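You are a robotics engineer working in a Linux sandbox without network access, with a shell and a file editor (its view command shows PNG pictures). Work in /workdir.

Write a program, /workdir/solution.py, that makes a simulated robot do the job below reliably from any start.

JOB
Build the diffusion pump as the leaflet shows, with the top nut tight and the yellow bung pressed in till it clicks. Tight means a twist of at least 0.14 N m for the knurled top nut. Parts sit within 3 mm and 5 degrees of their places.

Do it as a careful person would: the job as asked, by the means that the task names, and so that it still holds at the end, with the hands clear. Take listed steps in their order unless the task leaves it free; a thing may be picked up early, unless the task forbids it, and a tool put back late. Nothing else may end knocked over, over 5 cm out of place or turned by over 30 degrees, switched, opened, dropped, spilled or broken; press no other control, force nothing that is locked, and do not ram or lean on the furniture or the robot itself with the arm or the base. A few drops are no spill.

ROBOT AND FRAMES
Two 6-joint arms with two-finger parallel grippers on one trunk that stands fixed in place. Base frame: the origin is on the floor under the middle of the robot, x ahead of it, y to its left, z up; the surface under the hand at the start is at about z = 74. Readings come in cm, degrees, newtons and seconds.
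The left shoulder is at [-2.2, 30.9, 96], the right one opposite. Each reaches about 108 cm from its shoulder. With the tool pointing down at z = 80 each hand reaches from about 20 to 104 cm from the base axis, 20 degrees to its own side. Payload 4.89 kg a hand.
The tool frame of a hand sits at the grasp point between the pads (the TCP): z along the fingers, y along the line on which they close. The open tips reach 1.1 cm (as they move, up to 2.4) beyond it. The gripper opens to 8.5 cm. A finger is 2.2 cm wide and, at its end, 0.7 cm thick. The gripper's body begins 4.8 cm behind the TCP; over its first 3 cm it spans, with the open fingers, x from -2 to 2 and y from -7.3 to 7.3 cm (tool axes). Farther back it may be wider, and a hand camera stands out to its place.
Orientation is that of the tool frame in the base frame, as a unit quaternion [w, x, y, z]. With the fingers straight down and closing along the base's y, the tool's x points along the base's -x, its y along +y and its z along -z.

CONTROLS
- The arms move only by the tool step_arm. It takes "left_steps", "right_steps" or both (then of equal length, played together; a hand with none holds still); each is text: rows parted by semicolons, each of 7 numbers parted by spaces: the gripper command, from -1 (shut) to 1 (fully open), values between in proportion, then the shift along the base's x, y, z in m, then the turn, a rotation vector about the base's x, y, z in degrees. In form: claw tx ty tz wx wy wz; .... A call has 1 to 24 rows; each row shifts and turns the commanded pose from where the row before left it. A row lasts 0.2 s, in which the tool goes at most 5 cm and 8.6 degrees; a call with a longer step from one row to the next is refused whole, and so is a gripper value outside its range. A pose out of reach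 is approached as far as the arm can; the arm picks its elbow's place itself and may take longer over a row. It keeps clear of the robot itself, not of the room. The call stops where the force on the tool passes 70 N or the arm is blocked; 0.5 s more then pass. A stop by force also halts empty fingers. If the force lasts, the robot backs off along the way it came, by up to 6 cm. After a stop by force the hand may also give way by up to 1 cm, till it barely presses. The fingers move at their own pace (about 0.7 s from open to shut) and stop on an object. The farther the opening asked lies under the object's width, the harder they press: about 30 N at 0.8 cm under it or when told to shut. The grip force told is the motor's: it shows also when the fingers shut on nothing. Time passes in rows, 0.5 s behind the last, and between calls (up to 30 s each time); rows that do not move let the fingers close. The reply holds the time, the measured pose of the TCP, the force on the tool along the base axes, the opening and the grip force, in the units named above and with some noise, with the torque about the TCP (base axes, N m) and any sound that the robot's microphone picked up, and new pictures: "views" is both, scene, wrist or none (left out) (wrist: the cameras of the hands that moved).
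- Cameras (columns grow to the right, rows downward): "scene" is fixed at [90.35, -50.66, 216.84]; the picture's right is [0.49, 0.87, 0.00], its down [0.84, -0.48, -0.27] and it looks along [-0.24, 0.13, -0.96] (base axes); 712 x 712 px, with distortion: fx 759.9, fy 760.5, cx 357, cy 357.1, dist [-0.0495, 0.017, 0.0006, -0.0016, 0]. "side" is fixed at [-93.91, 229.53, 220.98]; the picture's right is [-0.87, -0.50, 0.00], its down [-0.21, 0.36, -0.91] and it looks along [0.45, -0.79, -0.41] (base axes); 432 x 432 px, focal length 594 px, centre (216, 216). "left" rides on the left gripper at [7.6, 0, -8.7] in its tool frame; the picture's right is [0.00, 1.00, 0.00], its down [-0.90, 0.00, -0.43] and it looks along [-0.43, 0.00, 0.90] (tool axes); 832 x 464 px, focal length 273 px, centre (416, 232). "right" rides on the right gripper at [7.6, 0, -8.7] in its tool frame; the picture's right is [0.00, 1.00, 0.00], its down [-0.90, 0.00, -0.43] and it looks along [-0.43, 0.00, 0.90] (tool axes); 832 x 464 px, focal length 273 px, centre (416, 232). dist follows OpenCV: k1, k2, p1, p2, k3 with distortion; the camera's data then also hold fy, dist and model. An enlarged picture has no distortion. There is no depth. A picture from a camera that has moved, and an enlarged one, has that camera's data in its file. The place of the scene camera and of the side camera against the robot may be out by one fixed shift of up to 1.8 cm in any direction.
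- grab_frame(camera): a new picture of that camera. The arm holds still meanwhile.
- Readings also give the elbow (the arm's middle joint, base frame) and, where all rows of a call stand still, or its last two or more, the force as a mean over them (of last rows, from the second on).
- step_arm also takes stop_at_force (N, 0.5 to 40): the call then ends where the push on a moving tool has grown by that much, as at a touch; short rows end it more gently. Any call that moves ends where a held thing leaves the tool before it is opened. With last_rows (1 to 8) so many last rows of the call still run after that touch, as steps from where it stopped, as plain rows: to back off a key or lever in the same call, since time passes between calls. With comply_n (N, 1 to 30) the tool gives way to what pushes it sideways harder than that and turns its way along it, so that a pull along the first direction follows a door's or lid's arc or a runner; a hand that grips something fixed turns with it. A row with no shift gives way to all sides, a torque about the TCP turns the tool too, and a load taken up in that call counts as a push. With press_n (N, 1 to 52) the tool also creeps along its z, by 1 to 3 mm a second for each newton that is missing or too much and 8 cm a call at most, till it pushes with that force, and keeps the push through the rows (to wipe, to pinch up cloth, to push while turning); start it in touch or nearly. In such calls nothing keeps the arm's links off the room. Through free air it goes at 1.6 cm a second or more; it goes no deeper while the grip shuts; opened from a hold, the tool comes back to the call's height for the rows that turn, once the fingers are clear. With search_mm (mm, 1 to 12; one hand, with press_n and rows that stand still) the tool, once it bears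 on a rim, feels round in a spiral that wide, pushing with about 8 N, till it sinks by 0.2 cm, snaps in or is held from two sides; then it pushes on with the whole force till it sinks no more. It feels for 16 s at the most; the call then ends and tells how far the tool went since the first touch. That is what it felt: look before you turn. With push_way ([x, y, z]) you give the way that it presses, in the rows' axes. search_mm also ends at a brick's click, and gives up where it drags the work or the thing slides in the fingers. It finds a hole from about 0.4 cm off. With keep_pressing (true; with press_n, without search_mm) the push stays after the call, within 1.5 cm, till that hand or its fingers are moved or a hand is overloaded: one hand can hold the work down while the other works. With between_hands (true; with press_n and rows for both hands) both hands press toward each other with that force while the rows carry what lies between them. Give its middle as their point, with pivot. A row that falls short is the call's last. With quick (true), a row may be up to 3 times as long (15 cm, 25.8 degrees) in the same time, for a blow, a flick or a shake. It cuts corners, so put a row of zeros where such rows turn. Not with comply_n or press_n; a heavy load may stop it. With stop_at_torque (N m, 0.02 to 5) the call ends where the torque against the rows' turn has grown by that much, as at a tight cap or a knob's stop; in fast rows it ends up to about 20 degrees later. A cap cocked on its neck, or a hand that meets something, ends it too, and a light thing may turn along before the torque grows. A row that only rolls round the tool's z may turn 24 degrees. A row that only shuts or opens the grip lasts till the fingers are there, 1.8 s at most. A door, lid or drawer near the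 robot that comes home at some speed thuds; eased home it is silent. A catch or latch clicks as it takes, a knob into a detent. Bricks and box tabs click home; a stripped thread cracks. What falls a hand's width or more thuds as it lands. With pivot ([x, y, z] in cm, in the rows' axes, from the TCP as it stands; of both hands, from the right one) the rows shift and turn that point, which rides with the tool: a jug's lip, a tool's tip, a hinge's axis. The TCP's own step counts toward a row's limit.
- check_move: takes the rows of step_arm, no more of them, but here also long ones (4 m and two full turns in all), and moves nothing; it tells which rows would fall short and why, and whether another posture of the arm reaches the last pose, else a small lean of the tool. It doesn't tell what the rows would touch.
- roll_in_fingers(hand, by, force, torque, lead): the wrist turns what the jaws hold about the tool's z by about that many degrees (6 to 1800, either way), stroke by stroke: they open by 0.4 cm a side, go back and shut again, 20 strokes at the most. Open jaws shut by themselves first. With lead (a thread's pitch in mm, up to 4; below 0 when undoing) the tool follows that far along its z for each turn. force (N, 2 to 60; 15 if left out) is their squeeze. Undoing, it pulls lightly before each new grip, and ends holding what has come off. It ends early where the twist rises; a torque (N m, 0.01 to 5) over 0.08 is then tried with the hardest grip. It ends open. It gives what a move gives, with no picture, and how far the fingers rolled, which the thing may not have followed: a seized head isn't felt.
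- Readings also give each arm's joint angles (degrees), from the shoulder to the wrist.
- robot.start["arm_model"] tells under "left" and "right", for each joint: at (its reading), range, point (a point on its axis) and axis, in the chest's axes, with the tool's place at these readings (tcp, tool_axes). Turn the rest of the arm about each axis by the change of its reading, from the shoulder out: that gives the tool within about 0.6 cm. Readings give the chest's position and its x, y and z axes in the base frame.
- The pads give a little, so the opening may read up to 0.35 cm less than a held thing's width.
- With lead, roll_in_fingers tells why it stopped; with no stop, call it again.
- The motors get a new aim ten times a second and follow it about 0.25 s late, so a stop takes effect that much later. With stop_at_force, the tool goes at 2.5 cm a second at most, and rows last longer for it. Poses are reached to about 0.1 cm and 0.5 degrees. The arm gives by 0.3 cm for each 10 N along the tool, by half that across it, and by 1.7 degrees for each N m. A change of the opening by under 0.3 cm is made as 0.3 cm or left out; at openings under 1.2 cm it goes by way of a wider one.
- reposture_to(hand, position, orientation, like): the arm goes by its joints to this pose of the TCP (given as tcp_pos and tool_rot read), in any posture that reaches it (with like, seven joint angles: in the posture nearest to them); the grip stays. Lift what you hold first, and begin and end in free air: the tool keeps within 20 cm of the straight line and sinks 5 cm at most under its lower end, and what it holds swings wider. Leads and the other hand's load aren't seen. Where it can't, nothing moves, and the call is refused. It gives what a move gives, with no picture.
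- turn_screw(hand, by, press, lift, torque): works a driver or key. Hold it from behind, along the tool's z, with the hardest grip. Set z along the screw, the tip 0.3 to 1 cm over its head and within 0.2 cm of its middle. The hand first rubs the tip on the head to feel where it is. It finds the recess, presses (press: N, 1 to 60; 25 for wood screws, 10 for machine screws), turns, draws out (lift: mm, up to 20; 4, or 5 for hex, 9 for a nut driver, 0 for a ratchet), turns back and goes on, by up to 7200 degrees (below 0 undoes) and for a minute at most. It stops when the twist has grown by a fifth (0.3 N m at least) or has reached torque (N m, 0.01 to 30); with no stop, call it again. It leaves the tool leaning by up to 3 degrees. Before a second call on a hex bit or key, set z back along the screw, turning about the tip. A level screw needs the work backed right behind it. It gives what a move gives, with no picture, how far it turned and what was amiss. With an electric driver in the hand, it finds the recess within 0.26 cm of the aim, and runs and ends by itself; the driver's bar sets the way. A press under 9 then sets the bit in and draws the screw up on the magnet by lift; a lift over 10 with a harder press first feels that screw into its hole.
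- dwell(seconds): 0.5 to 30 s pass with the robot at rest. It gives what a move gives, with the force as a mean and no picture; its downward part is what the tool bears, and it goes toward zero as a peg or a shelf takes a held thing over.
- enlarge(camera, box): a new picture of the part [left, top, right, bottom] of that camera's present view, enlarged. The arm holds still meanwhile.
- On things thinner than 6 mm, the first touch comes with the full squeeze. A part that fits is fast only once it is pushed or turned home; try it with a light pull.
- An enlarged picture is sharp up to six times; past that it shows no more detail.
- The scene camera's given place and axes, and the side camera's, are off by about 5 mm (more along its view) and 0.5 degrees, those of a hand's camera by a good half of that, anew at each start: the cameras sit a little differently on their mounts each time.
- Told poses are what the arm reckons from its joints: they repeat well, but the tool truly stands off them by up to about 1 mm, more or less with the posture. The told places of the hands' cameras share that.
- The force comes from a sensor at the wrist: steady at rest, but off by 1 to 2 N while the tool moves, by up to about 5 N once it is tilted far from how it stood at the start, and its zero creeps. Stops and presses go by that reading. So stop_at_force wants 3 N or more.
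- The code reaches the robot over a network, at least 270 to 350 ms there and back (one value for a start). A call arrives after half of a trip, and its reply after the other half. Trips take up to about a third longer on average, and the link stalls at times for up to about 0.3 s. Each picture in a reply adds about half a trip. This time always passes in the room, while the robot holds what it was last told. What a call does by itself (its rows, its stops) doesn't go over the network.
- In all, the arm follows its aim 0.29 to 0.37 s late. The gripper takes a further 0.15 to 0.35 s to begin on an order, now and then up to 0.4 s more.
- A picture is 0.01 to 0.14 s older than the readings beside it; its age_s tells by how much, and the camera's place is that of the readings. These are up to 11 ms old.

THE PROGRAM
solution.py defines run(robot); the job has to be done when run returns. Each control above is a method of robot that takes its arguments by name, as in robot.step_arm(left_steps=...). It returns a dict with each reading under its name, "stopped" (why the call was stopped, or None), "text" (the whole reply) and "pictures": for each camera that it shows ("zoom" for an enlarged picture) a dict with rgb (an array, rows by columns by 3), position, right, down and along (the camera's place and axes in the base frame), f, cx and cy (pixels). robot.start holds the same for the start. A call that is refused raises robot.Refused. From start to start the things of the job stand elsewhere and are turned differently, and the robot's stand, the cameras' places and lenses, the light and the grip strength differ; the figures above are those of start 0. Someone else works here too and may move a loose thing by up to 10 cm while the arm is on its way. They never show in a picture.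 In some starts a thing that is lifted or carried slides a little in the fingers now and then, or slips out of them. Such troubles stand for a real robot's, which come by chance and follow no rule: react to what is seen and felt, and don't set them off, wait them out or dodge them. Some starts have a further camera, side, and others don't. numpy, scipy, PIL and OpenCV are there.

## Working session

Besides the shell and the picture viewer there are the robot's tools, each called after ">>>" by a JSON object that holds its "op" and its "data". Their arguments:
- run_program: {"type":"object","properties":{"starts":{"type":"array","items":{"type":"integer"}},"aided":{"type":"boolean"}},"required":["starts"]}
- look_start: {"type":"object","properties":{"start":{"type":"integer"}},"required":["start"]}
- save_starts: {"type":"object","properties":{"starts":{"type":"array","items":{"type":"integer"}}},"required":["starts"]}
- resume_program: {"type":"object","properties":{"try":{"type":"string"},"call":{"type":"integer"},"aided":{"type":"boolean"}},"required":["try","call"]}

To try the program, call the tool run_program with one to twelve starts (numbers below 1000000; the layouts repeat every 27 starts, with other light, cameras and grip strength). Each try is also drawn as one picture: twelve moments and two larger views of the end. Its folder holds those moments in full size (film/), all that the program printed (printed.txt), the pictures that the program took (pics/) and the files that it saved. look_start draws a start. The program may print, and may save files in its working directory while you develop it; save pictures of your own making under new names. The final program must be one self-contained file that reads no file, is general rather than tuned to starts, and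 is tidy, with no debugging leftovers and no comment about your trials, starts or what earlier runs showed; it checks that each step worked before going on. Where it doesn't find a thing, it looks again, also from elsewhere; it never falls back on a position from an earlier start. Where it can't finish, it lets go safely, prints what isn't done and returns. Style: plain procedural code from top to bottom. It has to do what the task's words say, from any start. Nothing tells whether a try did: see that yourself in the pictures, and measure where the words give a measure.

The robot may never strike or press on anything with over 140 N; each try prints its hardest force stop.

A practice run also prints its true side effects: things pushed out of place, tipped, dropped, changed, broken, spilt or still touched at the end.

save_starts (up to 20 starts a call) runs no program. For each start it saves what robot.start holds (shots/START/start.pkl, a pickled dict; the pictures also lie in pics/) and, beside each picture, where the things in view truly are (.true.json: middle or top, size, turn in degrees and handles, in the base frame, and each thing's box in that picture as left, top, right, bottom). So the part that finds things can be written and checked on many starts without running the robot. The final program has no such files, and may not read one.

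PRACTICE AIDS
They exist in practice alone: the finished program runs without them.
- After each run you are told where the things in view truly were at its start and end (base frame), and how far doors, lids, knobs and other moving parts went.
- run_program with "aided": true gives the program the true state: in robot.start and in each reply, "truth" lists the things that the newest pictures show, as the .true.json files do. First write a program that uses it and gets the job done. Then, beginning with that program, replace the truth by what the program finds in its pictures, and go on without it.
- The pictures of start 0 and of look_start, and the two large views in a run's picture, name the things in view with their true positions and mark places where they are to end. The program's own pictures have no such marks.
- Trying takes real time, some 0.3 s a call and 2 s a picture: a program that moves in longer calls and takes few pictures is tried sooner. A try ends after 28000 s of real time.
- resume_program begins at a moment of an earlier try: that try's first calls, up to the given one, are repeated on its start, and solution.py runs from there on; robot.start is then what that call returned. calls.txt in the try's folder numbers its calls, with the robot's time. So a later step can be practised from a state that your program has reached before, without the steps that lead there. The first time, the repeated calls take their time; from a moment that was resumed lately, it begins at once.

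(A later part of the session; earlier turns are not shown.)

```bash
cd /workdir; cat src/e_find.py
```

```text
# ---------------------------------------------------------------- finding things

def photograph(hand):
    picture = world["robot"].grab_frame(camera=hand)["pictures"][hand]
    return make_view(picture, world["mount"][hand], gap_of(hand))


def close_up(hand, point, size):
    """An enlarged view that shows about this many cm round the point."""
    position, axes = measured(hand)
    eye, camera_axes = mounted((position + axes @ CAMERA_AT, axes @ CAMERA_AXES), world["mount"][hand])
    wide = {"eye": eye, "axes": camera_axes, "f": CAMERA_F, "middle": CAMERA_MIDDLE}
    half = np.clip(size / 2 * pixels_per_cm(wide, point), 40, 225) * CAMERA_MIDDLE / CAMERA_MIDDLE[1]
    middle = np.clip(project(wide, point), half, 2 * CAMERA_MIDDLE - half)
    box = [int(round(value)) for value in (*(middle - half), *(middle + half))]
    picture = world["robot"].enlarge(camera=hand, box=box)["pictures"]["zoom"]
    return make_view(picture, world["mount"][hand], gap_of(hand))


def fit_borders(views, borders, frame, span):
    """The frame in which the borders (start, end, brighter side) lie on edges, and the share of their length that does."""
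    lines = [np.linspace(start, end, int(np.linalg.norm(np.subtract(end, start)) / 1.5)) for start, end, _ in borders]
    points = np.concatenate(lines)
    sides = np.concatenate([np.tile(border[2], (len(line), 1)) for border, line in zip(borders, lines)])
    shares = []
    for step, angle, width in ((1.6, 4.0, 1.5), (0.5, 1.0, 0.7), (0.15, 0.3, 0.35)):
        frames = frame + grid((span, step), (span, step), (max(span, 3 * angle), angle))
        total, count = np.zeros(len(frames)), np.zeros(len(frames))
        for view in views:
            light = np.where(view["open"][..., None] > 0, np.log(view["rgb"] + 10), np.nan)
            for chunk in np.array_split(np.arange(len(frames)), 1 + len(frames) // 2000):
                bright, dark = (lookup(light, project(view, to_base(frames[chunk, None], points + way * sides)), np.nan)
                                for way in (width, -width))
                jump = np.maximum(bright - dark, (dark - bright) / 2).max(2)
                total[chunk] += np.nansum(np.clip((jump - 0.1) / 0.3, 0, 1), 1)
                count[chunk] += np.isfinite(jump).sum(1)
        frame, span = frames[total.argmax()], 1.3 * step
        shares.append(total.max() / max(count[total.argmax()], 0.4 * len(points)))
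    return frame, max(shares)


def fit_bench(views, frame, span):
    depth, width = 0.6 * BENCH_SIZE[0], BENCH_SIZE[1]
    borders = [((0, 0, 0), (0, width, 0), (-1, 0, 0)), ((0, 0, 0), (depth, 0, 0), (0, -1, 0)),
               ((0, width, 0), (depth, width, 0), (0, 1, 0))]
    return fit_borders(views, borders, frame, span)


def fit_leaflet(views, frame, span):
    half, rise = LEAFLET_WIDTH / 2, 9.0
    borders = [((0, -half, 0.3), (0, half, 0.3), unit(np.array([LEAFLET_SLOPE, 0, 1])))]
    borders += [((0, y, 0.3), (LEAFLET_SLOPE * rise, y, rise), (0, -np.sign(y), 0)) for y in (-half, half)]
    return fit_borders(views, borders, frame, span)


MAP_SCALE, MAP_LEVEL = 4, 1.2


def map_cells(points, eye=None):
    """Where points lie on the bench map; with an eye, where they hide the bench from it."""
    if eye is not None:
        points = eye + (points - eye) * (eye[2] - BENCH_Z - MAP_LEVEL) / np.maximum(eye[2] - points[..., 2:], 1.0)
    return to_frame(world["bench"], points)[..., 1::-1] * MAP_SCALE


def map_point(cell):
    return to_base(world["bench"], [cell[1] / MAP_SCALE, cell[0] / MAP_SCALE, MAP_LEVEL])


def bench_map(view):
    """The view redrawn as a plan of the bench, and where that plan shows neither furniture nor the boiler."""
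    rows, columns = np.mgrid[:BENCH_SIZE[0] * MAP_SCALE, :BENCH_SIZE[1] * MAP_SCALE] / MAP_SCALE
    points = to_base(world["bench"], np.stack([rows, columns, 0 * rows + MAP_LEVEL], -1))
    pixels = project(view, points).astype(np.float32)
    colours = cv2.remap(view["rgb"], pixels[..., 0], pixels[..., 1], cv2.INTER_LINEAR)
    rays = unit(points - view["eye"])
    seen = lookup(view["open"], pixels) * (rays[..., 2] < -0.42) * (rays @ view["axes"][:, 2] > 0.3)
    seen = cv2.erode(seen.astype(np.uint8), np.ones((5, 5), np.uint8))
    seen[:12], seen[-24:], seen[:, :12], seen[:, -12:] = 0, 0, 0, 0
    blocks = [to_base(world["bench"], [(x, y, z) for x in (FILE_CORNER[0] - 1, BENCH_SIZE[0])
                                       for y in (0, FILE_CORNER[1] + 1) for z in (0, FILE_CORNER[2])])]
    if "leaflet" in world:
        side = [(0, 0), (LEAFLET_DEPTH, 0), (LEAFLET_SLOPE * LEAFLET_HEIGHT, LEAFLET_HEIGHT), (LEAFLET_DEPTH, LEAFLET_HEIGHT / 2)]
        blocks.append(to_base(world["leaflet"], [(x, y * LEAFLET_WIDTH, z) for x, z in side for y in (-0.5, 0.5)]))
    if "boiler" in world:
        blocks.append(to_base(world["boiler"], grid((1, 1), (1, 1), (1, 1)) * [PLATE_X + 0.3, PLATE_Y + 0.3, PLATE_TOP]))
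    for block in blocks:
        cover(seen, map_cells(block, view["eye"]), 2)
    hide(seen, all_posts(world["loose"]), view["eye"])
    return colours, seen


def hide(mask, posts, eye, grow=2):
    for x, y, radius, top in posts:
        ring = radius * heading(np.arange(0, 360, 20.0))
        cover(mask, map_cells(np.concatenate([ring + [x, y, BENCH_Z], ring + [x, y, top]]), eye), grow)


def patches(mask, least):
    """The middles of the mask's patches of at least so many square cm, the largest first."""
    _, _, stats, middles = cv2.connectedComponentsWithStats(mask.astype(np.uint8))
    areas = stats[1:, cv2.CC_STAT_AREA] / MAP_SCALE ** 2
    return [map_point(middles[1 + index]) for index in np.argsort(-areas) if areas[index] >= least]


def standing_out(colours, seen):
    """Where the plan is sharply brighter, or more coloured, than the bench round it."""
    value = colours.max(2)
    ground = cv2.medianBlur(np.where(seen > 0, value, np.median(value[seen > 0])).astype(np.uint8), 11 * MAP_SCALE + 1)
    darkest_near = cv2.erode(np.where(seen > 0, value, 255).astype(np.uint8), np.ones((7, 7), np.uint8))
    bright = (value > 1.25 * ground + 12) & (value > 1.4 * darkest_near + 12)
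    marked = (seen > 0) & (bright | (colours[..., 0] - colours[..., 2] > 0.4 * value + 10))
    return cv2.morphologyEx(marked.astype(np.uint8), cv2.MORPH_CLOSE, np.ones((3, 3), np.uint8))


def find_bench():
    """Finds the bench by its edges, from near the robot. Gives the views."""
    glide("left", REST["left"])
    views = []
    for aside in ([0, 0, 0, 0, 0], [0, 8, 6, 0, -10], [4, 20, 6, 0, -10]):
        glide("right", REST["right"] + aside)
        views.append(photograph("right"))
        bench, share = fit_bench(views, np.array([35.0, -80.0, 0.0]), 36)
        if share > 0.6:
            world["bench"] = bench
            return views
    raise Trouble("the bench was not found")


def find_leaflet_and_boiler():
    """Finds the leaflet by its edges and the boiler by its blue plate. Gives the views and the boiler's rough foot."""
    views = []
    for spot in ((25, 63, 0), (33, 50, 0), (33, 76, 0), (18, 70, 0)):
        travel("right", np.r_[to_base(world["bench"], spot)[:2], BENCH_Z + 38, 0, 25])
        views.append(photograph("right"))
        middle = to_base(world["bench"], [BENCH_SIZE[0] - 28, BENCH_SIZE[1] / 2, 0])
        world["leaflet"], share = fit_leaflet(views, np.r_[middle[:2], world["bench"][2]], 28)
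        colours, seen = bench_map(views[-1])
        blue = (seen > 0) & (colours[..., 2] > 1.4 * colours[..., 0] + 12)
        plates = patches(cv2.morphologyEx(blue.astype(np.uint8), cv2.MORPH_CLOSE, np.ones((35, 35), np.uint8)), 30)
        if share > 0.6 and plates:
            foot = np.r_[plates[0][:2], BENCH_Z]
            score, (foot, _) = locate(close_up("right", foot + 4 * UP, 22), "boiler", (foot, UP), 4.0, 1.0)
            if score > 0.35:
                return views, np.r_[foot[:2], BENCH_Z]
    raise Trouble("the leaflet and the boiler were not both found")


def learn_cell():
    """Finds the fixed things, and fits them again once the right camera's place on the hand is known."""
    bench_views = find_bench()
    leaflet_views, foot = find_leaflet_and_boiler()
    measure_boiler(foot)
    for view in bench_views + leaflet_views:
        view["eye"], view["axes"] = mounted(view["told"], world["mount"]["right"])
    world["bench"], _ = fit_bench(bench_views, world["bench"], 3)
    world["leaflet"], _ = fit_leaflet(leaflet_views, world["leaflet"], 3)


def measure_boiler(foot):
    """Looks at the boiler from several sides, to learn its axis and how the right camera sits on the hand."""
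    world["boiler"] = np.r_[foot[:2], world["bench"][2] - 90]
    for swing in (0, 30, -30):
        views = []
        for yaw, back, side, height in ((0, 2, 0, 28), (-90, 2, 0, 23), (0, 2, 7, 22), (90, 2, 0, 23), (0, 0, 0, 20)):
            pose = np.r_[to_base([*foot[:2], yaw + swing], [-back, side, height]), yaw + swing, 0]
            if clearance("right", pose, OPEN) > 1.5:
                travel("right", pose)
                views.append(close_up("right", foot + 8 * UP, 0.7 * height))
        if len(views) >= 3:
            mount, feet, scores = fit_mount(views, foot)
            if min(scores) > 0.45:
                break
    else:
        raise Trouble("the boiler could not be measured")
    angles = np.arange(-180, 180, 1.5)
    ports = PORT_OUT * heading(angles)
    fits = sum(agreement(view, "port", (foot + PORT_TOP * UP, UP), ports, 6.0) for view, foot in zip(views, feet))
    world["mount"]["right"], world["boiler"] = mount, np.r_[feet[-1][:2], angles[fits.argmax()]]


def recognise(hand, point, names, size):
    """Takes a close look at this point and notes which of the parts is there. Gives its name, if any fits."""
    view = close_up(hand, point, size)
    noted = {name: place for name, place in world["loose"].items()
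             if name in names and np.linalg.norm(middle_of(name, place) - point) < 2.5}
    fits = [(GOOD_FIT, None, None)]

    def consider(name, score, place, trust):
        if place[0][2] + underside(name, place[1]) > floor_level(middle_of(name, place)) - 0.3:
            fits.append((score + trust - OFF_COLOUR * (not colour_fits(view, name, place)), name, place))

    for name in names:
        score, place = locate(view, name, resting(name, point, UP), 1.8)
        consider(name, score, top_end_first(view, name, place) if name in world["last seen"] else place, 0.0)
    for name, place in noted.items():
        if perched(name, place):
            consider(name, *locate(view, name, place, 0.6), 0.15)
    if max(fit[0] for fit in fits) < 0.75:
        for name in (name for name in names if name in noted or may_have_fallen(name)):
            spread, trust = (3.0, 0.1) if name == "barrel" else (2.0, -0.05)
            for tilt in FALLEN_TILTS[name]:
                consider(name, *locate_fallen(view, name, point, tilt, spread), trust)
    _, name, place = max(fits, key=lambda fit: fit[0])
    if name:
        note_loose(name, place)
    return name


def may_have_fallen(name):
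    return name in world["last seen"] and name not in world["loose"]


def perched(name, place):
    """Whether the part lies on or leans against something, not in one of the ways that it rests on the bench."""
    foot, axis = place
    return (foot[2] + underside(name, axis) > BENCH_Z + 0.3
            or all(abs(angle_between(axis, UP) - tilt) > 4 for tilt in (0, 180, *FALLEN_TILTS[name])))


def small_parts():
    return [name for name in PARTS if name != "barrel" and name not in world["built"]]


def find_barrel(hand, view, points):
    """Looks whether the barrel stands or lies where it would show at one of these points."""
    fits = []
    for point in points:
        low, *spots = on_level(view, np.tile(project(view, point), (3, 1)), BENCH_Z + np.array([[4.0], [8.0], [12.0]]))
        standing = [resting("barrel", spot, UP) for spot in (low, *spots)]
        fits.append(search(view, "barrel", standing, grid((3.5, 0.3), (3.5, 0.3)), 0.3))
        if may_have_fallen("barrel"):
            fits.append(locate_fallen(view, "barrel", low, 90, 4.5))
    fits = [(score, place) for score, place in fits if score > 0.3 and colour_fits(view, "barrel", place)]
    for _, place in sorted(fits, key=lambda fit: -fit[0])[:2]:
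        if measure(hand, "barrel", place):
            return


def view_size(name):
    return 17 if name == "barrel" else 2 * RADIUS[name] + 4


def measure(hand, name, place):
    """Takes a close look at a part near this place and notes where it is. Tells whether it was there."""
    return recognise(hand, middle_of(name, place), [name] if name == "barrel" else small_parts(), view_size(name)) == name


def learn_left_camera(name, place):
    """Learns how the left camera sits on its hand, from a part that the right camera has measured."""
    view = close_up("left", middle_of(name, place), view_size(name))
    _, seen = locate(view, name, place, 0.9, 0.9)
    score, seen = refine([view], name, seen, TUMBLING[[0, 1, 2, 5]], (8, 5, 3, 2))
    if score > GOOD_FIT + 0.1:
        world["mount"]["left"] = np.r_[(middle_of(name, place) - middle_of(name, seen)) @ view["told"][1], 0, 0, 0]


def note_loose(name, place):
    """Notes a part's place, and forgets any other part that was thought to be there."""
    for other, other_place in list(world["loose"].items()):
        if np.linalg.norm(middle_of(other, other_place) - middle_of(name, place)) < 0.6 * (RADIUS[name] + RADIUS[other]):
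            forget(other)
    world["loose"][name] = place


def scan(hand):
    """Brings the list of loose parts up to date with what the hand's camera sees. Gives the spots that stay unexplained."""
    view = photograph(hand)
    colours, seen = bench_map(view)
    marked = standing_out(colours, seen)

    def unexplained():
        rest = marked.copy()
        hide(rest, [post for item in world["loose"].items() for post in part_posts(*item)], view["eye"], 3)
        return patches(rest, 0.9)

    for name, place in list(world["loose"].items()):
        if name in world["loose"] and plainly_gone(view, seen, marked, name, place) and not measure(hand, name, place):
            forget(name)
    if "barrel" not in world["built"]:
        find_barrel(hand, view, unexplained())
    tried = []
    while len(tried) < 16:
        fresh = [point for point in unexplained() if all(np.linalg.norm(point - old) > 1 for old in tried)]
        if not fresh:
            break
        tried.append(fresh[0])
        recognise(hand, fresh[0], small_parts(), 9)
    return unexplained()


def forget(name):
    if name in world["loose"]:
        world["last seen"][name] = middle_of(name, world["loose"].pop(name))


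def plainly_gone(view, seen, marked, name, place):
    """Whether the part's place is in full view and shows no part."""
    spot, free = np.ones_like(seen), seen.copy()
    hide(spot, part_posts(name, place), view["eye"], 0)
    hide(free, all_posts([name]), view["eye"])
    spot = spot == 0
    return spot.any() and free[spot].mean() > 0.9 and marked[spot].mean() < 0.1


def survey(wanted, yaw, distance):
    """Looks over the bench until the wanted parts are found. Gives the spots that stayed unexplained."""
    spots = [(x, y, 0) for x, y in ((40, 63), (42, 36), (42, 92), (60, 30), (60, 98), (20, 40), (20, 86))]
    lost = [np.r_[world["last seen"][name][:2], BENCH_Z] for name in wanted if name in world["last seen"]]
    odd = []
    for point in lost + list(to_base(world["bench"], spots)):
        if any(name not in world["loose"] for name in wanted) and look_at("right", point, distance, yaw):
            odd += scan("right")
    return odd


def best_perch(views, name, point, span):
    """The best fit of the part within span of the point, on or against anything there, in two of the views."""
    tilts = [tilt for tilt in (0, 15, 30, 50, 70, 90, 130, 150, 165, 180) if tilt <= max(FALLEN_TILTS[name])]
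    spots = np.r_[point[:2], 0] + grid((span, 0.3), (span, 0.3))
    reach = int((span + HEIGHT[name] + RADIUS[name]) / 0.2)
    ground = ground_level(np.r_[point[:2], 0] + grid((0.2 * reach, 0.2), (0.2 * reach, 0.2)), [name]).reshape(2 * reach + 1, -1)
    hits = []
    for axis in np.concatenate([tilted_axes(tilt, 20 if tilt > 20 else 40) for tilt in tilts]):
        feet, around = spots - axis * [1, 1, 0] * HEIGHT[name] / 2, skin_of(name, axis)
        feet[:, 2] = (lookup(ground, (feet[:, None] + around - point)[..., 1::-1] / 0.2 + reach) - around[:, 2]).max(1)
        scores = np.array([agreement(view, name, (np.r_[point[:2], BENCH_Z + 1], axis), feet - np.r_[point[:2], BENCH_Z + 1],
                                     0.3 * pixels_per_cm(view, point)) for view in views])
        best = np.sort(scores, 0)[-2:].sum(0).argmax()
        pair = scores[:, best].argsort()[-2:]
        hits.append((scores[pair, best].sum(), (feet[best], axis), [views[index] for index in pair]))
    fits = [(0.0, None)]
    for _, place, pair in sorted(hits, key=lambda hit: -hit[0])[:12]:
        score, place = refine(pair, name, place, TUMBLING, (9, 6, 4, 3, 2))
        place = top_end_first(pair[1], name, place)
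        middle = middle_of(name, place)
        in_the_rod = off_axis(middle) < 1 and middle[2] < BENCH_Z + ROD_TOP
        if not in_the_rod and all(colour_fits(view, name, place) for view in pair):
            fits.append((score, place))
    return max(fits, key=lambda fit: fit[0])


def hunt(name, point, span):
    """Looks from all sides for a part that may lean on or lie on other things near the point."""
    use("right")
    views = []
    for yaw in (0, 80, 150, -80):
        if look_at("right", point + 2 * UP, 19, yaw, at_hand(name, point)):
            view = close_up("right", point + 2 * UP, 2 * span + 2 * RADIUS[name])
            if all(np.linalg.norm(view["eye"] - other["eye"]) > 4 for other in views):
                views.append(view)
    if len(views) > 1:
        score, place = best_perch(views, name, point, span)
        if score > GOOD_FIT + 0.1:
            world["loose"][name] = place


def find(name, looks):
    """Looks for a part that is not where it was, in ever more places. Tells whether it is known now."""
    for yaw, distance in looks:
        if name in world["loose"]:
            break
        use("right")
        odd = survey([name], yaw, distance)
        last = world["last seen"].get(name, on_axis(BENCH_Z))
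        spots = [(on_axis(BENCH_Z), 9.0)]
        for point in sorted(odd, key=lambda point: np.linalg.norm(point - last)):
            if all(np.linalg.norm(point - other) > 3 for other, _ in spots):
                spots.append((point, 3.0))
        for point, span in spots[:4]:
            if name not in world["loose"]:
                hunt(name, point, span + 3 * (name == "barrel"))
    return name in world["loose"]
```

```bash
cd /workdir; cat src/f_handle.py
```

```text
# ---------------------------------------------------------------- picking up and setting down

def grip_poses(hand, name, place, leans):
    """The poses at which the hand can grip a part at this place, and the way its top then points in the tool frame."""
    foot, axis = place
    poses = poses_toward(hand, foot, leans, np.degrees(np.arctan2(axis[1], axis[0])) if abs(axis[2]) < 0.998 else 0.0)
    crosswise = abs(heading(poses[:, 3] + 90) @ axis)
    poses = poses[(abs(axis[2]) > 0.9) | (crosswise < 0.02) | (crosswise > 0.97) & (name != "barrel")]
    axes = tool_axes(poses)
    along, top = axes[..., 2], axis @ axes
    to_hand_over = (top[:, 2] > 0.9) & (name in NARROW)
    pads = np.select([abs(top[:, 1]) > 0.7, to_hand_over], [HEIGHT[name] / 2, HEIGHT[name] / 2 - 0.85], TIP_LEVEL[name] + 0.7)
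    tips = foot + pads[:, None] * axis + 0.7 * along
    overhang = TIP_LEVEL[name] - 0.25 + 1.1 * abs(top[:, 0]) - (tips - foot) @ axis
    tips += (np.maximum(overhang, 0) * (top[:, 2] < -0.5))[:, None] * axis
    lowest = foot[2] + underside(name, axis) + (0.3 if perched(name, place) else 0.15)
    tips[:, 2] = np.maximum(tips[:, 2], lowest + 1.1 * abs(axes[:, 2, 0]))
    poses[:, :3] = tips - finger_reach(grip_width(name, top))[:, None] * along
    return poses, top


def slant_in_hand(top):
    """By how many degrees a part's top points away from the palm."""
    return np.degrees(np.arccos(np.clip(-top[..., 2], -1, 1)))


def detour(hand, name, top):
    """A cost for the handling that has to follow a grip before the part can go on to the pump."""
    slant, square = slant_in_hand(top), abs(top[..., 1]) < 0.08
    ways = [(slant < 4) & (hand == "right"), slant < STEEPEST + SETTLES[name], slant > 174]
    return np.select([square & way for way in ways], [0, 60, 120], 200)


def approach_room(hand, poses, gap, without):
    """The least room on the way down to each pose and up again."""
    way = [backed_off(poses, back, rise) for back in (0, 1.5, 3.5, 6, HOVER) for rise in (0, LIFT)]
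    return clearance(hand, way, gap, without=without).min(0)


def choose_grip(name, place):
    """The cost, hand, pose and opening of the grip that suits the part best; a cost of infinity if none is free."""
    without = at_hand(name, place[0])
    best = (np.inf, None, None, None)
    for hand, leans, least in (("right", (0,), 0), ("right", (15, 30, 45, -15, -30, -45), 60), ("left", (0, 15, 30, 45, -15, -30, -45), 150)):
        if best[0] < least:
            continue
        poses, top = grip_poses(hand, name, place, leans)
        widths = grip_width(name, top)
        blind = ~in_sight(backed_off(poses, HOVER), middle_of(name, place), without)
        costs = detour(hand, name, top) + 90 * (hand == "left") + 150 * blind + abs(poses[:, 4]) / 2 + abs(poses[:, 3]) / 10
        costs += sum(40 * (abs(poses[:, 3] - yaw) < 25) for *tried, yaw in world["failed grips"] if tried == [name, hand])
        for width in np.unique(widths):
            for slack, narrow in ((2.4, 0), (1.3, 13), (0.7, 60)):
                chosen, gap = np.flatnonzero(widths == width), min(width + slack, OPEN)
                room = approach_room(hand, poses[chosen], gap, without)
                cost = costs[chosen] + narrow + 50 * np.maximum(1.3 - room, 0) + np.select([room < -0.1, room < 0.15], [np.inf, 200], 0)
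                if cost.min() < best[0]:
                    best = (cost.min(), hand, poses[chosen[cost.argmin()]], gap)
    return best


def like_places(name):
    """The part's place, and the same end for end if it lies on its side and its ends look alike."""
    place = world["loose"][name]
    return [place, end_for_end(name, place)] if name in SAME_BOTH_WAYS and abs(place[1][2]) < 0.7 else [place]


def hover_over(name):
    """Brings a hand over the part and measures it there. Gives the hand, its pose for the grip and the part's place."""
    for _ in range(4):
        _, hand, pose, gap, planned = min(((*choose_grip(name, place), place) for place in like_places(name)), key=lambda grip: grip[0])
        if hand is None:
            raise Trouble("no hand can get at it")
        use(hand)
        set_gap(hand, gap)
        travel(hand, backed_off(pose, HOVER))
        if not world["mount"][hand].any():
            learn_left_camera(name, planned)
        scan(hand)
        if name not in world["loose"] or not measure(hand, name, world["loose"][name]):
            world["failed grips"].append((name, hand, pose[3]))
            forget(name)
            raise Trouble("it is not where it was")
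        place = min(like_places(name), key=lambda place: angle_between(place[1], planned[1]))
        if np.linalg.norm(place[0] - planned[0]) < 1.2 and angle_between(place[1], planned[1]) < 10:
            poses, _ = grip_poses(hand, name, place, [pose[4]])
            pose = poses[abs(poses[:, 3] - pose[3]).argmin()]
            if approach_room(hand, pose[None], gap, at_hand(name, place[0]))[0] > -0.15:
                return hand, pose, place
    raise Trouble("it does not keep its place")


def shut_on(hand, name, place):
    """Grips the part between the fingers, checks its width and notes how it sits."""
    position, axes = measured(hand)
    middle = (middle_of(name, place) - position) @ axes * [1, 0, 1]
    opening = gap_of(hand)
    set_gap(hand, 0)
    found = gap_of(hand)
    tops = [turn(yaw * UP) @ place[1] @ axes for yaw in ((0, 90) if perched(name, place) and name != "barrel" else (0,))]
    top = min(tops, key=lambda top: abs(found - grip_width(name, top)))
    if abs(found - grip_width(name, top) + 0.05) > 0.3:
        set_gap(hand, opening)
        raise Trouble(f"the fingers shut to {found:.1f} cm, which is not its width")
    top = unit(top * np.select([abs(top[1]) < 0.08, abs(top[1]) > 0.7], [np.array([1, 0, 1]), np.array([0, 1, 0])], 1))
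    world["held"][hand] = name, middle - top * HEIGHT[name] / 2, top


def take(name):
    """Grips the part where it lies. Gives the hand that holds it."""
    hand, pose, place = hover_over(name)
    glide(hand, backed_off(pose, HOVER))
    try:
        touched = feel_to(hand, backed_off(pose, 0.8), 5) or feel_to(hand, pose, 5, 0.2)
        if touched and np.linalg.norm(pose_of(hand)[:3] - pose[:3]) > 0.25:
            raise Trouble("the fingers met something on the way down")
        shut_on(hand, name, place)
    except Trouble:
        glide(hand, backed_off(pose, HOVER), 0.5)
        if measure(hand, name, place):
            world["failed grips"].append((name, hand, pose[3]))
            hunt(name, np.r_[middle_of(name, place)[:2], BENCH_Z], 3.0)
        else:
            forget(name)
        raise
    forget(name)
    return hand


def lift(hand):
    """Lifts the part; by feel past the boiler's side port, and draws it out if it catches under that."""
    pose = pose_of(hand)
    rise, step = (PORT_TOP + 0.5, 0.25) if off_axis(pose) < PORT_OUT + 5 else (LIFT, 0.5)
    for _ in range(3):
        if not feel_to(hand, backed_off(pose, 0, rise), 10, step):
            return glide(hand, backed_off(pose, HOVER, LIFT), 0.6)
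        ways = backed_off(pose, 0, 0.2) + np.pad(1.5 * heading(np.arange(0, 360, 15.0)), ((0, 0), (0, 2)))
        pose = ways[clearance(hand, ways, gap_of(hand), world["held"][hand]).argmax()]
        feel_to(hand, pose, 10, step)
    set_gap(hand, gap_of(hand) + 1)
    feel_to(hand, backed_off(pose, HOVER), 10)
    raise Trouble("it is caught under something")


def held_place(hand):
    _, foot, axis = world["held"][hand]
    position, axes = measured(hand)
    return position + axes @ foot, axes @ axis


def measure_held(hand):
    """Finds how the part sits in the fingers now. Tells whether it could be made out."""
    name, _, top = world["held"][hand]
    position, axes = measured(hand)
    place = held_place(hand)
    if name == "barrel":
        view = close_up(hand, place[0] + 9.5 * place[1], 15)
    else:
        view = close_up(hand, middle_of(name, place), 2 * RADIUS[name] + 3)
    shifts, nod = np.pad(axes.T, ((0, 0), (0, 3))), np.r_[0, 0, 0, 3 * axes[:, 1]]
    _, steady = search(view, name, [place], grid((0.4, 0.04), (0.2, 0.04)) @ axes.T, 0.05)
    steady_score, steady = refine([view], name, steady, shifts[:2])
    pivot = position + axes[:, 2] * (finger_reach(grip_width(name, top)) - 0.7)
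    tilts = [turn(angle * axes[:, 1]) for angle in (np.arange(-84, 85, 3) if name == "barrel" else np.arange(-36, 37, 6))]
    _, slid = search(view, name, [(pivot + tilt @ (place[0] - pivot), tilt @ place[1]) for tilt in tilts],
                     grid((1.5, 0.1), (0.15 if world["mount"][hand].any() else 0.6, 0.15), (1.6, 0.16)) @ axes.T, 0.1)
    score, slid = max((refine([view], name, start, np.vstack([shifts, nod]), (8, 5, 3, 2)) for start in (steady, slid)),
                      key=lambda fit: fit[0])
    moved = abs((slid[0] - steady[0]) @ axes[:, 2]) > 0.22 or angle_between(slid[1], steady[1]) > (0.7 if name == "barrel" else 2.5)
    if not (score > steady_score + 0.12 or moved and score > steady_score):
        score, slid = steady_score, steady
    if score > 0.3:
        world["held"][hand] = name, (slid[0] - position) @ axes, slid[1] @ axes
    return score > 0.3


def lean_for(hand, tilt):
    """The hand's lean at which the held part is tilted so far from upright."""
    top = world["held"][hand][2]
    return 0.0 if abs(top[1]) > 0.7 else (np.degrees(np.arctan2(-top[0], -top[2])) - tilt + 180) % 360 - 180


def carrying(hand, point, yaw=None, tilt=0.0):
    """The poses, or the one at this yaw, at which the held part has this tilt and would rest on the point."""
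    name, foot, top = world["held"][hand]
    lean = lean_for(hand, tilt)
    poses = poses_toward(hand, point, [lean]) if yaw is None else np.r_[point, yaw, lean]
    axis = tool_axes([0, 0, 0, 0, lean]) @ top
    poses[..., :3] -= tool_axes(poses) @ (foot + top * HEIGHT[name] / 2) + (underside(name, axis) - axis[2] * HEIGHT[name] / 2) * UP
    return poses


def settled(name, spot, axis):
    """The place that a part takes when it is let go on this spot with its top pointing this way."""
    return resting(name, spot, np.sign(axis[2]) * UP if abs(axis[2]) > 0.6 else unit(axis * [1, 1, 0]))


def free_spot(hand, tilt):
    """A spot and a yaw at which the hand can leave the part where the right hand has an easy grip on it."""
    name, _, top = world["held"][hand]
    spots = to_base(world["bench"], grid((15, 3), (36, 3)) + [30, BENCH_SIZE[1] / 2, 0])
    spots = spots[free_space(spots + 0.5 * UP) > OUTERMOST[name] + 4 + HEIGHT[name] / 2 * (abs(tilt) > 5)]
    ways = np.linalg.norm(spots - pose_of(hand)[:3], axis=1) + 1.5 * np.linalg.norm(spots - on_axis(BENCH_Z), axis=1)
    for spot in spots[np.argsort(ways)]:
        poses = carrying(hand, spot + 0.6 * UP, None, tilt)[::4]
        poses = poses[approach_room(hand, poses, OPEN, ()) > 1.5]
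        for pose in sorted(poses, key=lambda pose: abs(pose[3] - pose_of(hand)[3])):
            place = settled(name, spot, tool_axes(pose) @ top)
            regrips, tops = grip_poses("right", name, place, (0,) if place[1][2] else (-45, 45))
            easy = detour("right", name, tops) <= 120
            if (approach_room("right", regrips[easy], OPEN, ()) > 1.5).sum() >= min(4, easy.sum() / 4):
                return spot, pose[3]
    raise Trouble("there is no free spot to put it on")


def set_down(hand):
    """Puts the held part on a free spot of the bench, so that it stands if the hand can lean that far, and lets go."""
    name = world["held"][hand][0]
    lean = lean_for(hand, 0)
    tilt = lean - np.clip(lean, -STEEPEST, STEEPEST)
    if abs(tilt) > SETTLES[name] + 3:
        tilt = min((180, 90, -90), key=lambda tilt: abs(lean_for(hand, tilt)))
    spot, yaw = free_spot(hand, tilt)
    use(hand)
    travel(hand, backed_off(carrying(hand, spot, yaw, tilt), HOVER, LIFT))
    for height in (3 * LIFT, 2 * LIFT):
        measure_held(hand)
        if abs(lean_for(hand, tilt)) > STEEPEST + 4:
            raise Trouble("it has turned in the fingers")
        glide(hand, carrying(hand, spot + height * UP, yaw, tilt), 0.6)
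    if not feel_to(hand, carrying(hand, spot + 1.3 * UP, yaw, tilt), 4):
        feel_to(hand, carrying(hand, spot - 1.0 * UP, yaw, tilt), 4, 0.12)
    world["loose"][name] = settled(name, spot, held_place(hand)[1])
    set_gap(hand, gap_of(hand) + 2.4)
    glide(hand, backed_off(pose_of(hand), HOVER), 0.6)


def meeting_place():
    """A point low over the bench, far from its edges, and a yaw at which the two hands have room to face each other."""
    spots = grid((9, 3), (18, 3), (6, 2)) + [21, 91, 26]
    spots = spots[np.argsort(np.linalg.norm((spots - [27, 80, 16]) * [1, 1, 3], axis=1))]
    poses = np.array([[*spot, yaw, 90] for spot in to_base(world["bench"], spots) for yaw in (40, 30, 50)])
    free = True
    for hand in OTHER:
        way = np.array([backed_off(poses * [1, 1, 1, 1, ARM_SIDE[hand]], back, -2) for back in (-2, 6, 12, 18)])
        free &= (clearance(hand, way, OPEN).min(0) > 2) & (free_space(way[..., :3]).min(0) > 10)
    if not free.any():
        raise Trouble("there is no room for the hands to meet")
    return poses[free][0, :3], poses[free][0, 3]


def hand_over(giver):
    """Passes a part that is held by its foot to the other hand, which takes it by its top. Gives that hand."""
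    taker, name = OTHER[giver], world["held"][giver][0]
    point, yaw = meeting_place()
    use(giver)
    travel(giver, carrying(giver, point, yaw, 90 * ARM_SIDE[giver]))
    measure_held(giver)
    if slant_in_hand(world["held"][giver][2]) < 173:
        raise Trouble("it has turned in the fingers")
    glide(giver, carrying(giver, point, yaw, 90 * ARM_SIDE[giver]), 0.5)
    foot, axis = held_place(giver)
    covered = (measured(giver)[0] - foot) @ axis + finger_reach(gap_of(giver))
    level = max(TIP_LEVEL[name], covered + 0.25) if name in NARROW else TIP_LEVEL[name]
    grip = np.r_[foot + axis * (level + finger_reach(WIDTH[name])), yaw, 90 * ARM_SIDE[taker]]
    ready, crossed = backed_off(grip, 11), tool_axes(grip) @ turn(90 * UP)
    set_gap(taker, WIDTH[name] + 2.4)
    travel(taker, ready)
    try:
        steer(taker, ready[:3], crossed, 14)
        check_hold(giver)
        if steer(taker, backed_off(grip, 3)[:3], crossed, 16, stop_at_force=5) or steer(taker, grip[:3], crossed, 12, stop_at_force=5):
            raise Trouble("the hands met something")
        shut_on(taker, name, (foot, axis))
        set_gap(giver, gap_of(giver) + 2.4)
    finally:
        for axes in (crossed, tool_axes(ready)):
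            if steer(taker, ready[:3], axes, 14):
                steer(taker, ready[:3], axes, 14)
    check_hold(taker)
    glide(giver, backed_off(pose_of(giver), 6))
    return taker


def choose_push(name, place):
    """The direction and first pose of the best push, with shut fingers, that takes the part into the open; None if none is free."""
    middle, skin = middle_of(name, place), place[0] + skin_of(name, place[1])
    low, high = skin[:, 2].min(), skin[:, 2].max()
    best = (np.inf, None, None)
    for angle in np.arange(0, 360, 15.0):
        way, across = heading(angle), heading(angle + 90)
        track = np.arange(0, PUSH + 0.1, 0.5)[:, None, None] * way
        gaps = free_space(skin + track, [name]).min(1)
        if gaps.min() < min(gaps[0], 0) - 0.1:
            continue
        turned = poses_toward("right", middle, (0, 20, -20, 40, -40), angle)
        turned = turned[(turned[:, 3] - angle) % 90 == 0]
        x, y, along = tool_axes(turned).transpose(2, 0, 1)
        behind = ((middle - skin) @ way).max() + 0.5 + 1.1 * abs(x @ way) + 0.7 * abs(y @ way)
        turned[:, :3] += (low - middle[2] + 1.1 * abs(x[:, 2:])) * UP - behind[:, None] * way - finger_reach(0) * along
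        for aside in (0, 0.5, -0.5):
            for rise in (0.25, min(0.85, high - low - 0.4)):
                poses = turned + np.r_[aside * ((skin - middle) @ across).max() * across + rise * UP, 0, 0]
                room = np.min([approach_room("right", poses, 0, ()),
                               approach_room("right", poses + np.r_[PUSH * way, 0, 0], 0, [name]),
                               *clearance("right", poses + np.pad(track, ((0, 0), (0, 0), (0, 2))), 0, without=[name])], 0)
                cost = np.where(room > 0.05, 50 * np.maximum(0.8 - room, 0) + abs(poses[:, 4]) / 4 + abs(poses[:, 3]) / 20, np.inf)
                cost += 20 * abs(aside) + 10 * rise - 10 * min(free_space(middle + PUSH * way, [name]), 4)
                cost += sum(40 for *tried, old in world["failed grips"] if tried == [name, "push"] and heading(old) @ way > 0.9)
                if cost.min() < best[0]:
                    best = (cost.min(), angle, poses[cost.argmin()])
    return best[1:]


def push_out(name, angle, pose):
    """Pushes the part along the bench with shut fingers. It has to be looked for afterwards."""
    use("right")
    set_gap("right", 0)
    travel("right", backed_off(pose, HOVER))
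    world["failed grips"].append((name, "push", angle))
    forget(name)
    if not (feel_to("right", backed_off(pose, 0.8), 5) or feel_to("right", pose, 5, 0.2)):
        feel_to("right", pose + np.r_[PUSH * heading(angle), 0, 0], 8, 0.2)
    glide("right", backed_off(pose_of("right"), HOVER), 0.6)
    set_gap("right", OPEN)


def move_aside(name):
    hand = take(name)
    lift(hand)
    set_down(hand)
```

```bash
cd /workdir; cat src/g_build.py src/z_debug.py
```

```text
# ---------------------------------------------------------------- building

def entry_height(name):
    """The height at which the part's foot first meets the pump."""
    return max([BENCH_Z + ROD_TOP] + [SEAT[built] + HEIGHT[built] for built in world["built"]])


def lowest_foot(name):
    """How low the hand takes the part's foot: to its seat, its thread or its catch, unless the palm would meet the rod."""
    if name == "top nut":
        return BENCH_Z + ROD_TOP - 0.5
    if name == "bung":
        return entry_height(name) - 0.1
    palm_limit = BENCH_Z + ROD_TOP - 4.3 - carrying("right", on_axis(0), 0)[2]
    return max(SEAT[name], palm_limit)


def choose_yaw(name):
    """The yaw at which the hand has room to lower the part on to the pump, as near to straight ahead as may be."""
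    poses = np.stack([carrying("right", on_axis(z)) for z in np.linspace(lowest_foot(name), entry_height(name) + 3, 6)])
    room = clearance("right", poses, min(WIDTH[name] + 1.4, OPEN), without=["pump"]).min(0)
    if room.max() < 0.3:
        raise Trouble("there is no room for the hand over the pump")
    return poses[0, (abs(poses[0, :, 3]) / 10 + 50 * np.maximum(1.5 - room, 0)).argmin(), 3]


def descend(name, shift, yaw):
    """Feels its way down the pump's axis, slowly where the part enters and where it seats. Gives how far short it stopped."""
    entry, lowest = entry_height(name), lowest_foot(name)
    threaded = entry - 0.7 - SKIRT_HOLLOW * ("skirt" in name)
    for z, step, force in ((threaded, 0.13, 10), (lowest + 0.6, 0.4, 10), (lowest - 0.3, 0.13, 6)):
        z = max(z, lowest - 0.3)
        if z < held_place("right")[0][2] - 0.05 and feel_to("right", carrying("right", on_axis(z) + shift, yaw), force, step):
            break
    return held_place("right")[0][2] - lowest


def lower_on(name):
    """Lowers the held part over the rod until it is as low as the hand can take it."""
    entry = entry_height(name)
    yaw = choose_yaw(name)
    use("right")
    travel("right", carrying("right", on_axis(entry + 3), yaw))
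    for ahead, aside in ((0, 0), (0, 0), (0.15, 0), (-0.15, 0), (0, 0.13), (0, -0.13), (0.28, 0), (-0.28, 0)):
        if not measure_held("right"):
            raise Trouble("it can't be made out in the fingers")
        _, foot, top = world["held"]["right"]
        if slant_in_hand(top) > 20 or abs(foot[0]) > 1.5 + 0.2 * HEIGHT[name]:
            raise Trouble("it has slid too far in the fingers")
        shift = ahead * heading(yaw) + aside * heading(yaw + 90)
        glide("right", carrying("right", on_axis(entry + 0.9) + shift, yaw), 0.4)
        too_high = descend(name, shift, yaw)
        past_thread = name == "top nut" and too_high < -0.15
        if too_high < (0.2 if name == "top nut" else 0.35) and not past_thread:
            return
        glide("right", carrying("right", on_axis(entry + 3) + shift, yaw), 0.4)
        if past_thread:
            world["held"]["right"] = name, *end_for_end(name, (foot, top))
            raise Trouble("its thread does not catch this way up")
        print(f"{name}: caught {too_high:.1f} cm too high")
    raise Trouble("it does not go on")


def tighten_nut():
    """Rolls the nut down its thread until the twist has risen to the torque."""
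    height = held_place("right")[0][2] + TIP_LEVEL["top nut"] + finger_reach(WIDTH["top nut"])
    set_gap("right", WIDTH["top nut"] + 0.9)
    glide("right", np.r_[on_axis(height), pose_of("right")[3], 0], 0.3)
    for _ in range(6):
        reply = call("roll_in_fingers", hand="right", by=1800, lead=NUT_PITCH_MM, torque=NUT_TORQUE, force=20)
        if "torque asked for" in str(reply["stopped"]):
            return
        if gap_of("right") < WIDTH["top nut"] - 0.6:
            break
    raise Trouble("it did not come tight")


def press_bung():
    """Presses the bung in until it clicks."""
    for force in (35, 45, 52):
        reply = call("step_arm", right_steps=";".join(["-1 0 0 0 0 0 0"] * 8), press_n=force, push_way=[0, 0, -1])
        if "snap" in reply["text"] or "click" in reply["text"]:
            return
    raise Trouble("it did not click")


def finish(name):
    """Tightens or presses home what needs it, opens the fingers and lifts the hand off the pump."""
    world["last seen"][name] = on_axis(SEAT[name])
    try:
        if name == "top nut":
            tighten_nut()
        if name == "bung":
            press_bung()
    finally:
        set_gap("right", WIDTH[name] + 1.4)
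        pose = pose_of("right")
        glide("right", np.r_[pose[:2], max(entry_height(name), SEAT[name] + HEIGHT[name]) + 6.5, pose[3:]], 0.6)
        set_gap("right", OPEN)


def height_on_pump(name):
    """How far over its seat the present view shows the part on the pump's axis; None where it is not seen there."""
    seat = on_axis(SEAT[name])
    view = close_up("right", seat + 0.8 * HEIGHT[name] * UP, 15 if name == "barrel" else 2 * RADIUS[name] + 3.5)
    score, place = search(view, name, [(seat + 0.6 * UP, UP)], grid((0.08, 0.04), (0.08, 0.04), (0.85, 0.05)), 0.04)
    return place[0][2] - seat[2] if score - OFF_COLOUR * (not colour_fits(view, name, place)) > GOOD_FIT else None


def seek_on_pump(name, here):
    """How far over its seat the part is seen, from here if that is asked, or else from other sides."""
    over = height_on_pump(name) if here else None
    for yaw in (0, 80, -80):
        if over is None and look_at("right", on_axis(SEAT[name] + HEIGHT[name]), 15, yaw, ["pump"]):
            over = height_on_pump(name)
    return over


def clear_way(name):
    """Pushes the part into the open, or else moves the nearest other part aside that a hand can get at."""
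    angle, pose = choose_push(name, world["loose"][name])
    if angle is not None:
        return push_out(name, angle, pose)
    middle = middle_of(name, world["loose"][name])
    distance = {other: np.linalg.norm((middle_of(other, place) - middle)[:2]) - HEIGHT[other]
                for other, place in world["loose"].items() if other != name}
    for other in sorted(distance, key=distance.get):
        if distance[other] < 10 and choose_grip(other, world["loose"][other])[1]:
            return move_aside(other)
    forget(name)
    raise Trouble("no hand can get at it")


def find_in_barrel(name):
    """Lifts the barrel aside, in case the part has fallen into it. Tells whether the part is known now."""
    if "barrel" not in world["loose"] or not may_have_fallen(name):
        return False
    spot = middle_of("barrel", world["loose"]["barrel"])
    move_aside("barrel")
    world["last seen"][name] = spot
    return find(name, LOOKS[:1])


def advance(name):
    """Takes the part one stage nearer to its place. Tells whether it was let go of on the pump."""
    for hand in OTHER:
        if world["held"][hand]:
            set_down(hand)
    if all(choose_grip(name, place)[1] is None for place in like_places(name)):
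        clear_way(name)
        return False
    hand = take(name)
    if hand == "right" and name in FASTENED and off_axis(held_place(hand)[0]) < 0.4:
        finish(name)
        return True
    lift(hand)
    if slant_in_hand(world["held"][hand][2]) > 174:
        hand = hand_over(hand)
    if detour(hand, name, world["held"][hand][2]) > 0:
        set_down(hand)
        return False
    lower_on(name)
    finish(name)
    return True


def fit_part(name):
    """Takes one part from the bench to its place, and looks for it anew after a mishap."""
    let_go_on_pump = False
    for _ in range(16):
        try:
            if name not in world["loose"] and not any(world["held"].values()):
                use("right")
                at_pump = name in world["last seen"] and off_axis(world["last seen"][name]) < 3
                over = seek_on_pump(name, let_go_on_pump) if at_pump else None
                if over is not None and over < 0.3 and (let_go_on_pump or name not in FASTENED):
                    return
                if over is not None:
                    world["loose"][name] = on_axis(SEAT[name] + over), UP
                if not (find(name, LOOKS[:2]) or find_in_barrel(name) or find(name, LOOKS[2:])):
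                    break
            let_go_on_pump = False
            let_go_on_pump = advance(name)
        except (Trouble, world["robot"].Refused) as trouble:
            print(f"{name}: {trouble}")
    if not let_go_on_pump:
        raise Trouble(f"the {name} could not be fitted")
    print(f"{name}: it was felt to go on and is seen nowhere else")


def withdraw():
    """Puts down whatever is held and takes both hands away from the bench."""
    for hand in OTHER:
        if world["held"][hand]:
            set_down(hand)
    for hand in OTHER:
        travel(hand, REST[hand])


def run(robot):
    world.update({"robot": robot, "reply": robot.start, "built": [], "loose": {}, "last seen": {}, "failed grips": [],
                  "held": dict.fromkeys(OTHER), "claw": dict.fromkeys(OTHER, 1.0),
                  "mount": dict.fromkeys(OTHER, np.zeros(6)), "margin": MARGIN})
    try:
        learn_cell()
        for yaw, distance in LOOKS:
            survey(PARTS, yaw, distance)
        for name in PARTS:
            fit_part(name)
            world["built"].append(name)
            print(f"{name}: in place")
    except (Trouble, robot.Refused) as trouble:
        print(f"Stopped: {trouble}. Not done: {', '.join(name for name in PARTS if name not in world['built'])}.")
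    try:
        if "bench" in world:
            withdraw()
    except (Trouble, robot.Refused) as trouble:
        print(f"The hands could not be withdrawn: {trouble}.")


# ---- debug layer
import pickle, time, os, builtins
np.set_printoptions(precision=2, suppress=True, linewidth=200)
NM={'splash plate':'splash plate','large chimney':'large chimney','large jet skirt':'large skirt','medium chimney':'medium chimney','medium jet skirt':'medium skirt','small chimney':'small chimney','small jet skirt':'small skirt','copper cold cap':'cold cap','pump barrel':'barrel','knurled top nut':'top nut','inlet bung':'bung'}
DBG={'truth':{},'n':0,'log':open('log.txt','w'),'calls':0}
def log(*a):
    builtins.print(f"[{DBG['calls']} {world['reply']['t']:.0f}]",*a,file=DBG['log'],flush=True)
def print(*a):
    log('>>',*a)
    if 'in place' not in str(a[0]): builtins.print(*a)
def tr(name):
    t=DBG['truth'].get(name); return '' if t is None else f"TRUE {t['centre']} {t['tilt']}"
class Spy:
    def __init__(s,r): s.r=r;s.start=r.start;s.Refused=r.Refused
    def __getattr__(s,k):
        def f(**kw):
            r=getattr(s.r,k)(**kw);DBG['calls']+=1
            for t in r.get('truth',[]) or []:
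                n=NM.get(t['name'],t['name']);o=DBG['truth'].get(n)
                held=[h[0] for h in world['held'].values() if h]
                if o and n not in held and n!=DBG.get('part') and np.linalg.norm(np.subtract(o['centre'],t['centre']))>.3 and n not in world['built']: log('   truth moved',n,o['centre'],t['centre'],t['tilt'])
                DBG['truth'][n]=t
            heard=[l for l in r['text'].split('\n') if l.startswith('heard')]
            if r.get('stopped') or heard: log('   ',k,str(r.get('stopped')).replace('the force on the tool changed by as much as was asked','FORCE').split('; the commanded')[0],heard,*[r.get(('left' if 'left_steps' in kw else 'right')+q) for q in('_tcp_pos','_ft_force','_torque','_finger_gap')])
            return r
        return f
_make_view=make_view
def make_view(picture,mount,gap):
    v=_make_view(picture,mount,gap);DBG['n']+=1;v['id']=DBG['n'];DBG['view']=v
    os.makedirs('views',exist_ok=True)
    pic={k:(cv2.imencode('.jpg',x[...,::-1],[1,96])[1] if k=='rgb' else x) for k,x in picture.items()}
    pickle.dump((pic,mount,gap,{k:x for k,x in world.items() if k not in('robot','solids','reply')},{k:x for k,x in world['reply'].items() if k not in('pictures','text','arm_model')},dict(DBG['truth'])),open(f"views/{DBG['n']:03d}.pkl",'wb'))
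    return v
def wrap(fn,after):
    g=globals();f=g[fn]
    def w(*a,**k):
        r=f(*a,**k);after(r,*a,**k);return r
    g[fn]=w
SC=[]
wrap('refine',lambda r,v,n,*a,**k:SC.append((round(float(r[0]),2),n)))
def sc(top=3):
    s=sorted(SC,reverse=True)[:top] if top else list(SC);SC.clear();return f"v{DBG['n']} "+' '.join(f'{n}:{x}' for x,n in s)
wrap('fit_borders',lambda r,*a:log('borders',r[0],round(r[1],2)))
wrap('fit_mount',lambda r,*a:log('mount',r[0],r[1][-1],np.array(r[2]),sc()))
wrap('measure_boiler',lambda r,*a:log('boiler',world['boiler']))
wrap('recognise',lambda r,h,p,*a:log('  recognise',h,p,r,sc(),*((middle_of(r,world['loose'][r]),world['loose'][r][1],tr(r)) if r else ())))
wrap('choose_grip',lambda r,n,p:log('grip',n,r))
wrap('best_perch',lambda r,v,n,p,s:log('>> perch',n,p,s,[x['id'] for x in v],round(r[0],2),r[1] and (middle_of(n,r[1]),r[1][1]),tr(n),sc()))
wrap('learn_left_camera',lambda r,*a:log('>> left camera',world['mount']['left'],sc()))
wrap('meeting_place',lambda r:log('>> meet',r))
wrap('hand_over',lambda r,h:log('>> handed',r,world['held'][r]))
wrap('shut_on',lambda r,h,n,p:log('  shut',h,n,pose_of(h),gap_of(h),world['held'][h][1:]))
wrap('look_at',lambda r,*a:log('look',pose_of(a[0]),r))
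def _held(r,h):
    n,f,a=world['held'][h];p,A=measured(h)
    log('  held',n,f-[0,0,TIP_LEVEL[n]+finger_reach(WIDTH[n])],'tilt',round(float(np.degrees(np.arctan2(-a[0],-a[2]))),1),sc(0),'mid',p+A@(f+a*HEIGHT[n]/2),tr(n),'gap',gap_of(h))
wrap('measure_held',_held)
wrap('lower_on',lambda r,n:log('  lowered',n,held_place('right')[0],round(lowest_foot(n),2),world['reply']['right_ft_force']))
LAST={}
wrap('search',lambda r,*a:LAST.update(s=round(float(r[0]),2)))
wrap('height_on_pump',lambda r,n:log('  seat',n,r if r is None else round(r,2),LAST['s'],sc(),tr(n)))
wrap('set_down',lambda r,h:log('>> set down',h,pose_of(h)))
_fit=fit_part
def fit_part(n):
    DBG['part']=n;return _fit(n)
_run=run
def run(robot):
    t=time.time();_run(Spy(robot));builtins.print('built',len(world['built']),'t',world['reply']['t'],'views',DBG['n'],'real',round(time.time()-t))
```

```bash
cd /workdir; ls runs | tail -20; ls runs/025_start606; cat runs/025_start606/printed.txt; sed -n 160,200p runs/025_start606/calls.txt | cut -c1-200; cat fin.py
```

```text
023_start22
023_start23
023_start24
023_start25
023_start26
024_start22
025_start101
025_start1010
025_start1111
025_start1212
025_start202
025_start303
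025_start404
025_start505
025_start606
025_start707
025_start808
025_start909
026_start303
027_start303
calls.txt
film
film.png
pics
printed.txt
solution.py
splash plate: in place
large chimney: in place
large skirt: in place
medium chimney: in place
medium skirt: in place
small chimney: the small chimney slipped out of the fingers
small chimney: no hand can get at it
small chimney: no hand can get at it
small chimney: no hand can get at it
small chimney: no hand can get at it
small chimney: no hand can get at it
small chimney: no hand can get at it
small chimney: no hand can get at it
small chimney: no hand can get at it
small chimney: no hand can get at it
small chimney: no hand can get at it
small chimney: no hand can get at it
small chimney: no hand can get at it
small chimney: no hand can get at it
small chimney: no hand can get at it
small chimney: no hand can get at it
Stopped: the small chimney could not be fitted. Not done: small chimney, small skirt, top nut, cold cap, barrel, bung.
160 320.4 s step_arm
161 322.5 s step_arm
162 324.3 s step_arm
163 324.6 s enlarge
164 328.6 s step_arm
165 328.9 s enlarge
166 334.9 s step_arm
167 336.5 s step_arm
168 336.8 s enlarge
169 340.9 s step_arm
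170 341.1 s grab_frame
171 341.7 s enlarge
172 343.9 s step_arm
173 344.1 s grab_frame
174 344.9 s enlarge
175 347.1 s step_arm
176 347.4 s grab_frame
177 348.1 s enlarge
178 350.1 s step_arm
179 350.5 s grab_frame
180 351.1 s enlarge
181 353.1 s step_arm
182 353.5 s grab_frame
183 354.1 s enlarge
184 356.2 s step_arm
185 356.5 s grab_frame
186 357.2 s enlarge
187 359.2 s step_arm
188 359.5 s grab_frame
189 360.1 s enlarge
190 362.1 s step_arm
191 362.4 s grab_frame
192 363.0 s enlarge
193 365.1 s step_arm
194 365.4 s grab_frame
195 366.0 s enlarge
196 368.1 s step_arm
197 368.4 s grab_frame
198 369.1 s enlarge
199 371.1 s step_arm
200 371.4 s grab_frame
import json,glob,os,cv2,numpy as np
import importlib.util
def mod(path='solution.py'):
    sp=importlib.util.spec_from_file_location('S',path);S=importlib.util.module_from_spec(sp);sp.loader.exec_module(S);return S
def pic(path):
    p=json.load(open(path[:-4]+'.json'));p['rgb']=cv2.imread(path)[...,::-1].copy();return p
def pics(d):
    return sorted(glob.glob(d+'/pics/*.png'),key=lambda p:(int(os.path.basename(p).split('_')[0]),p))
```

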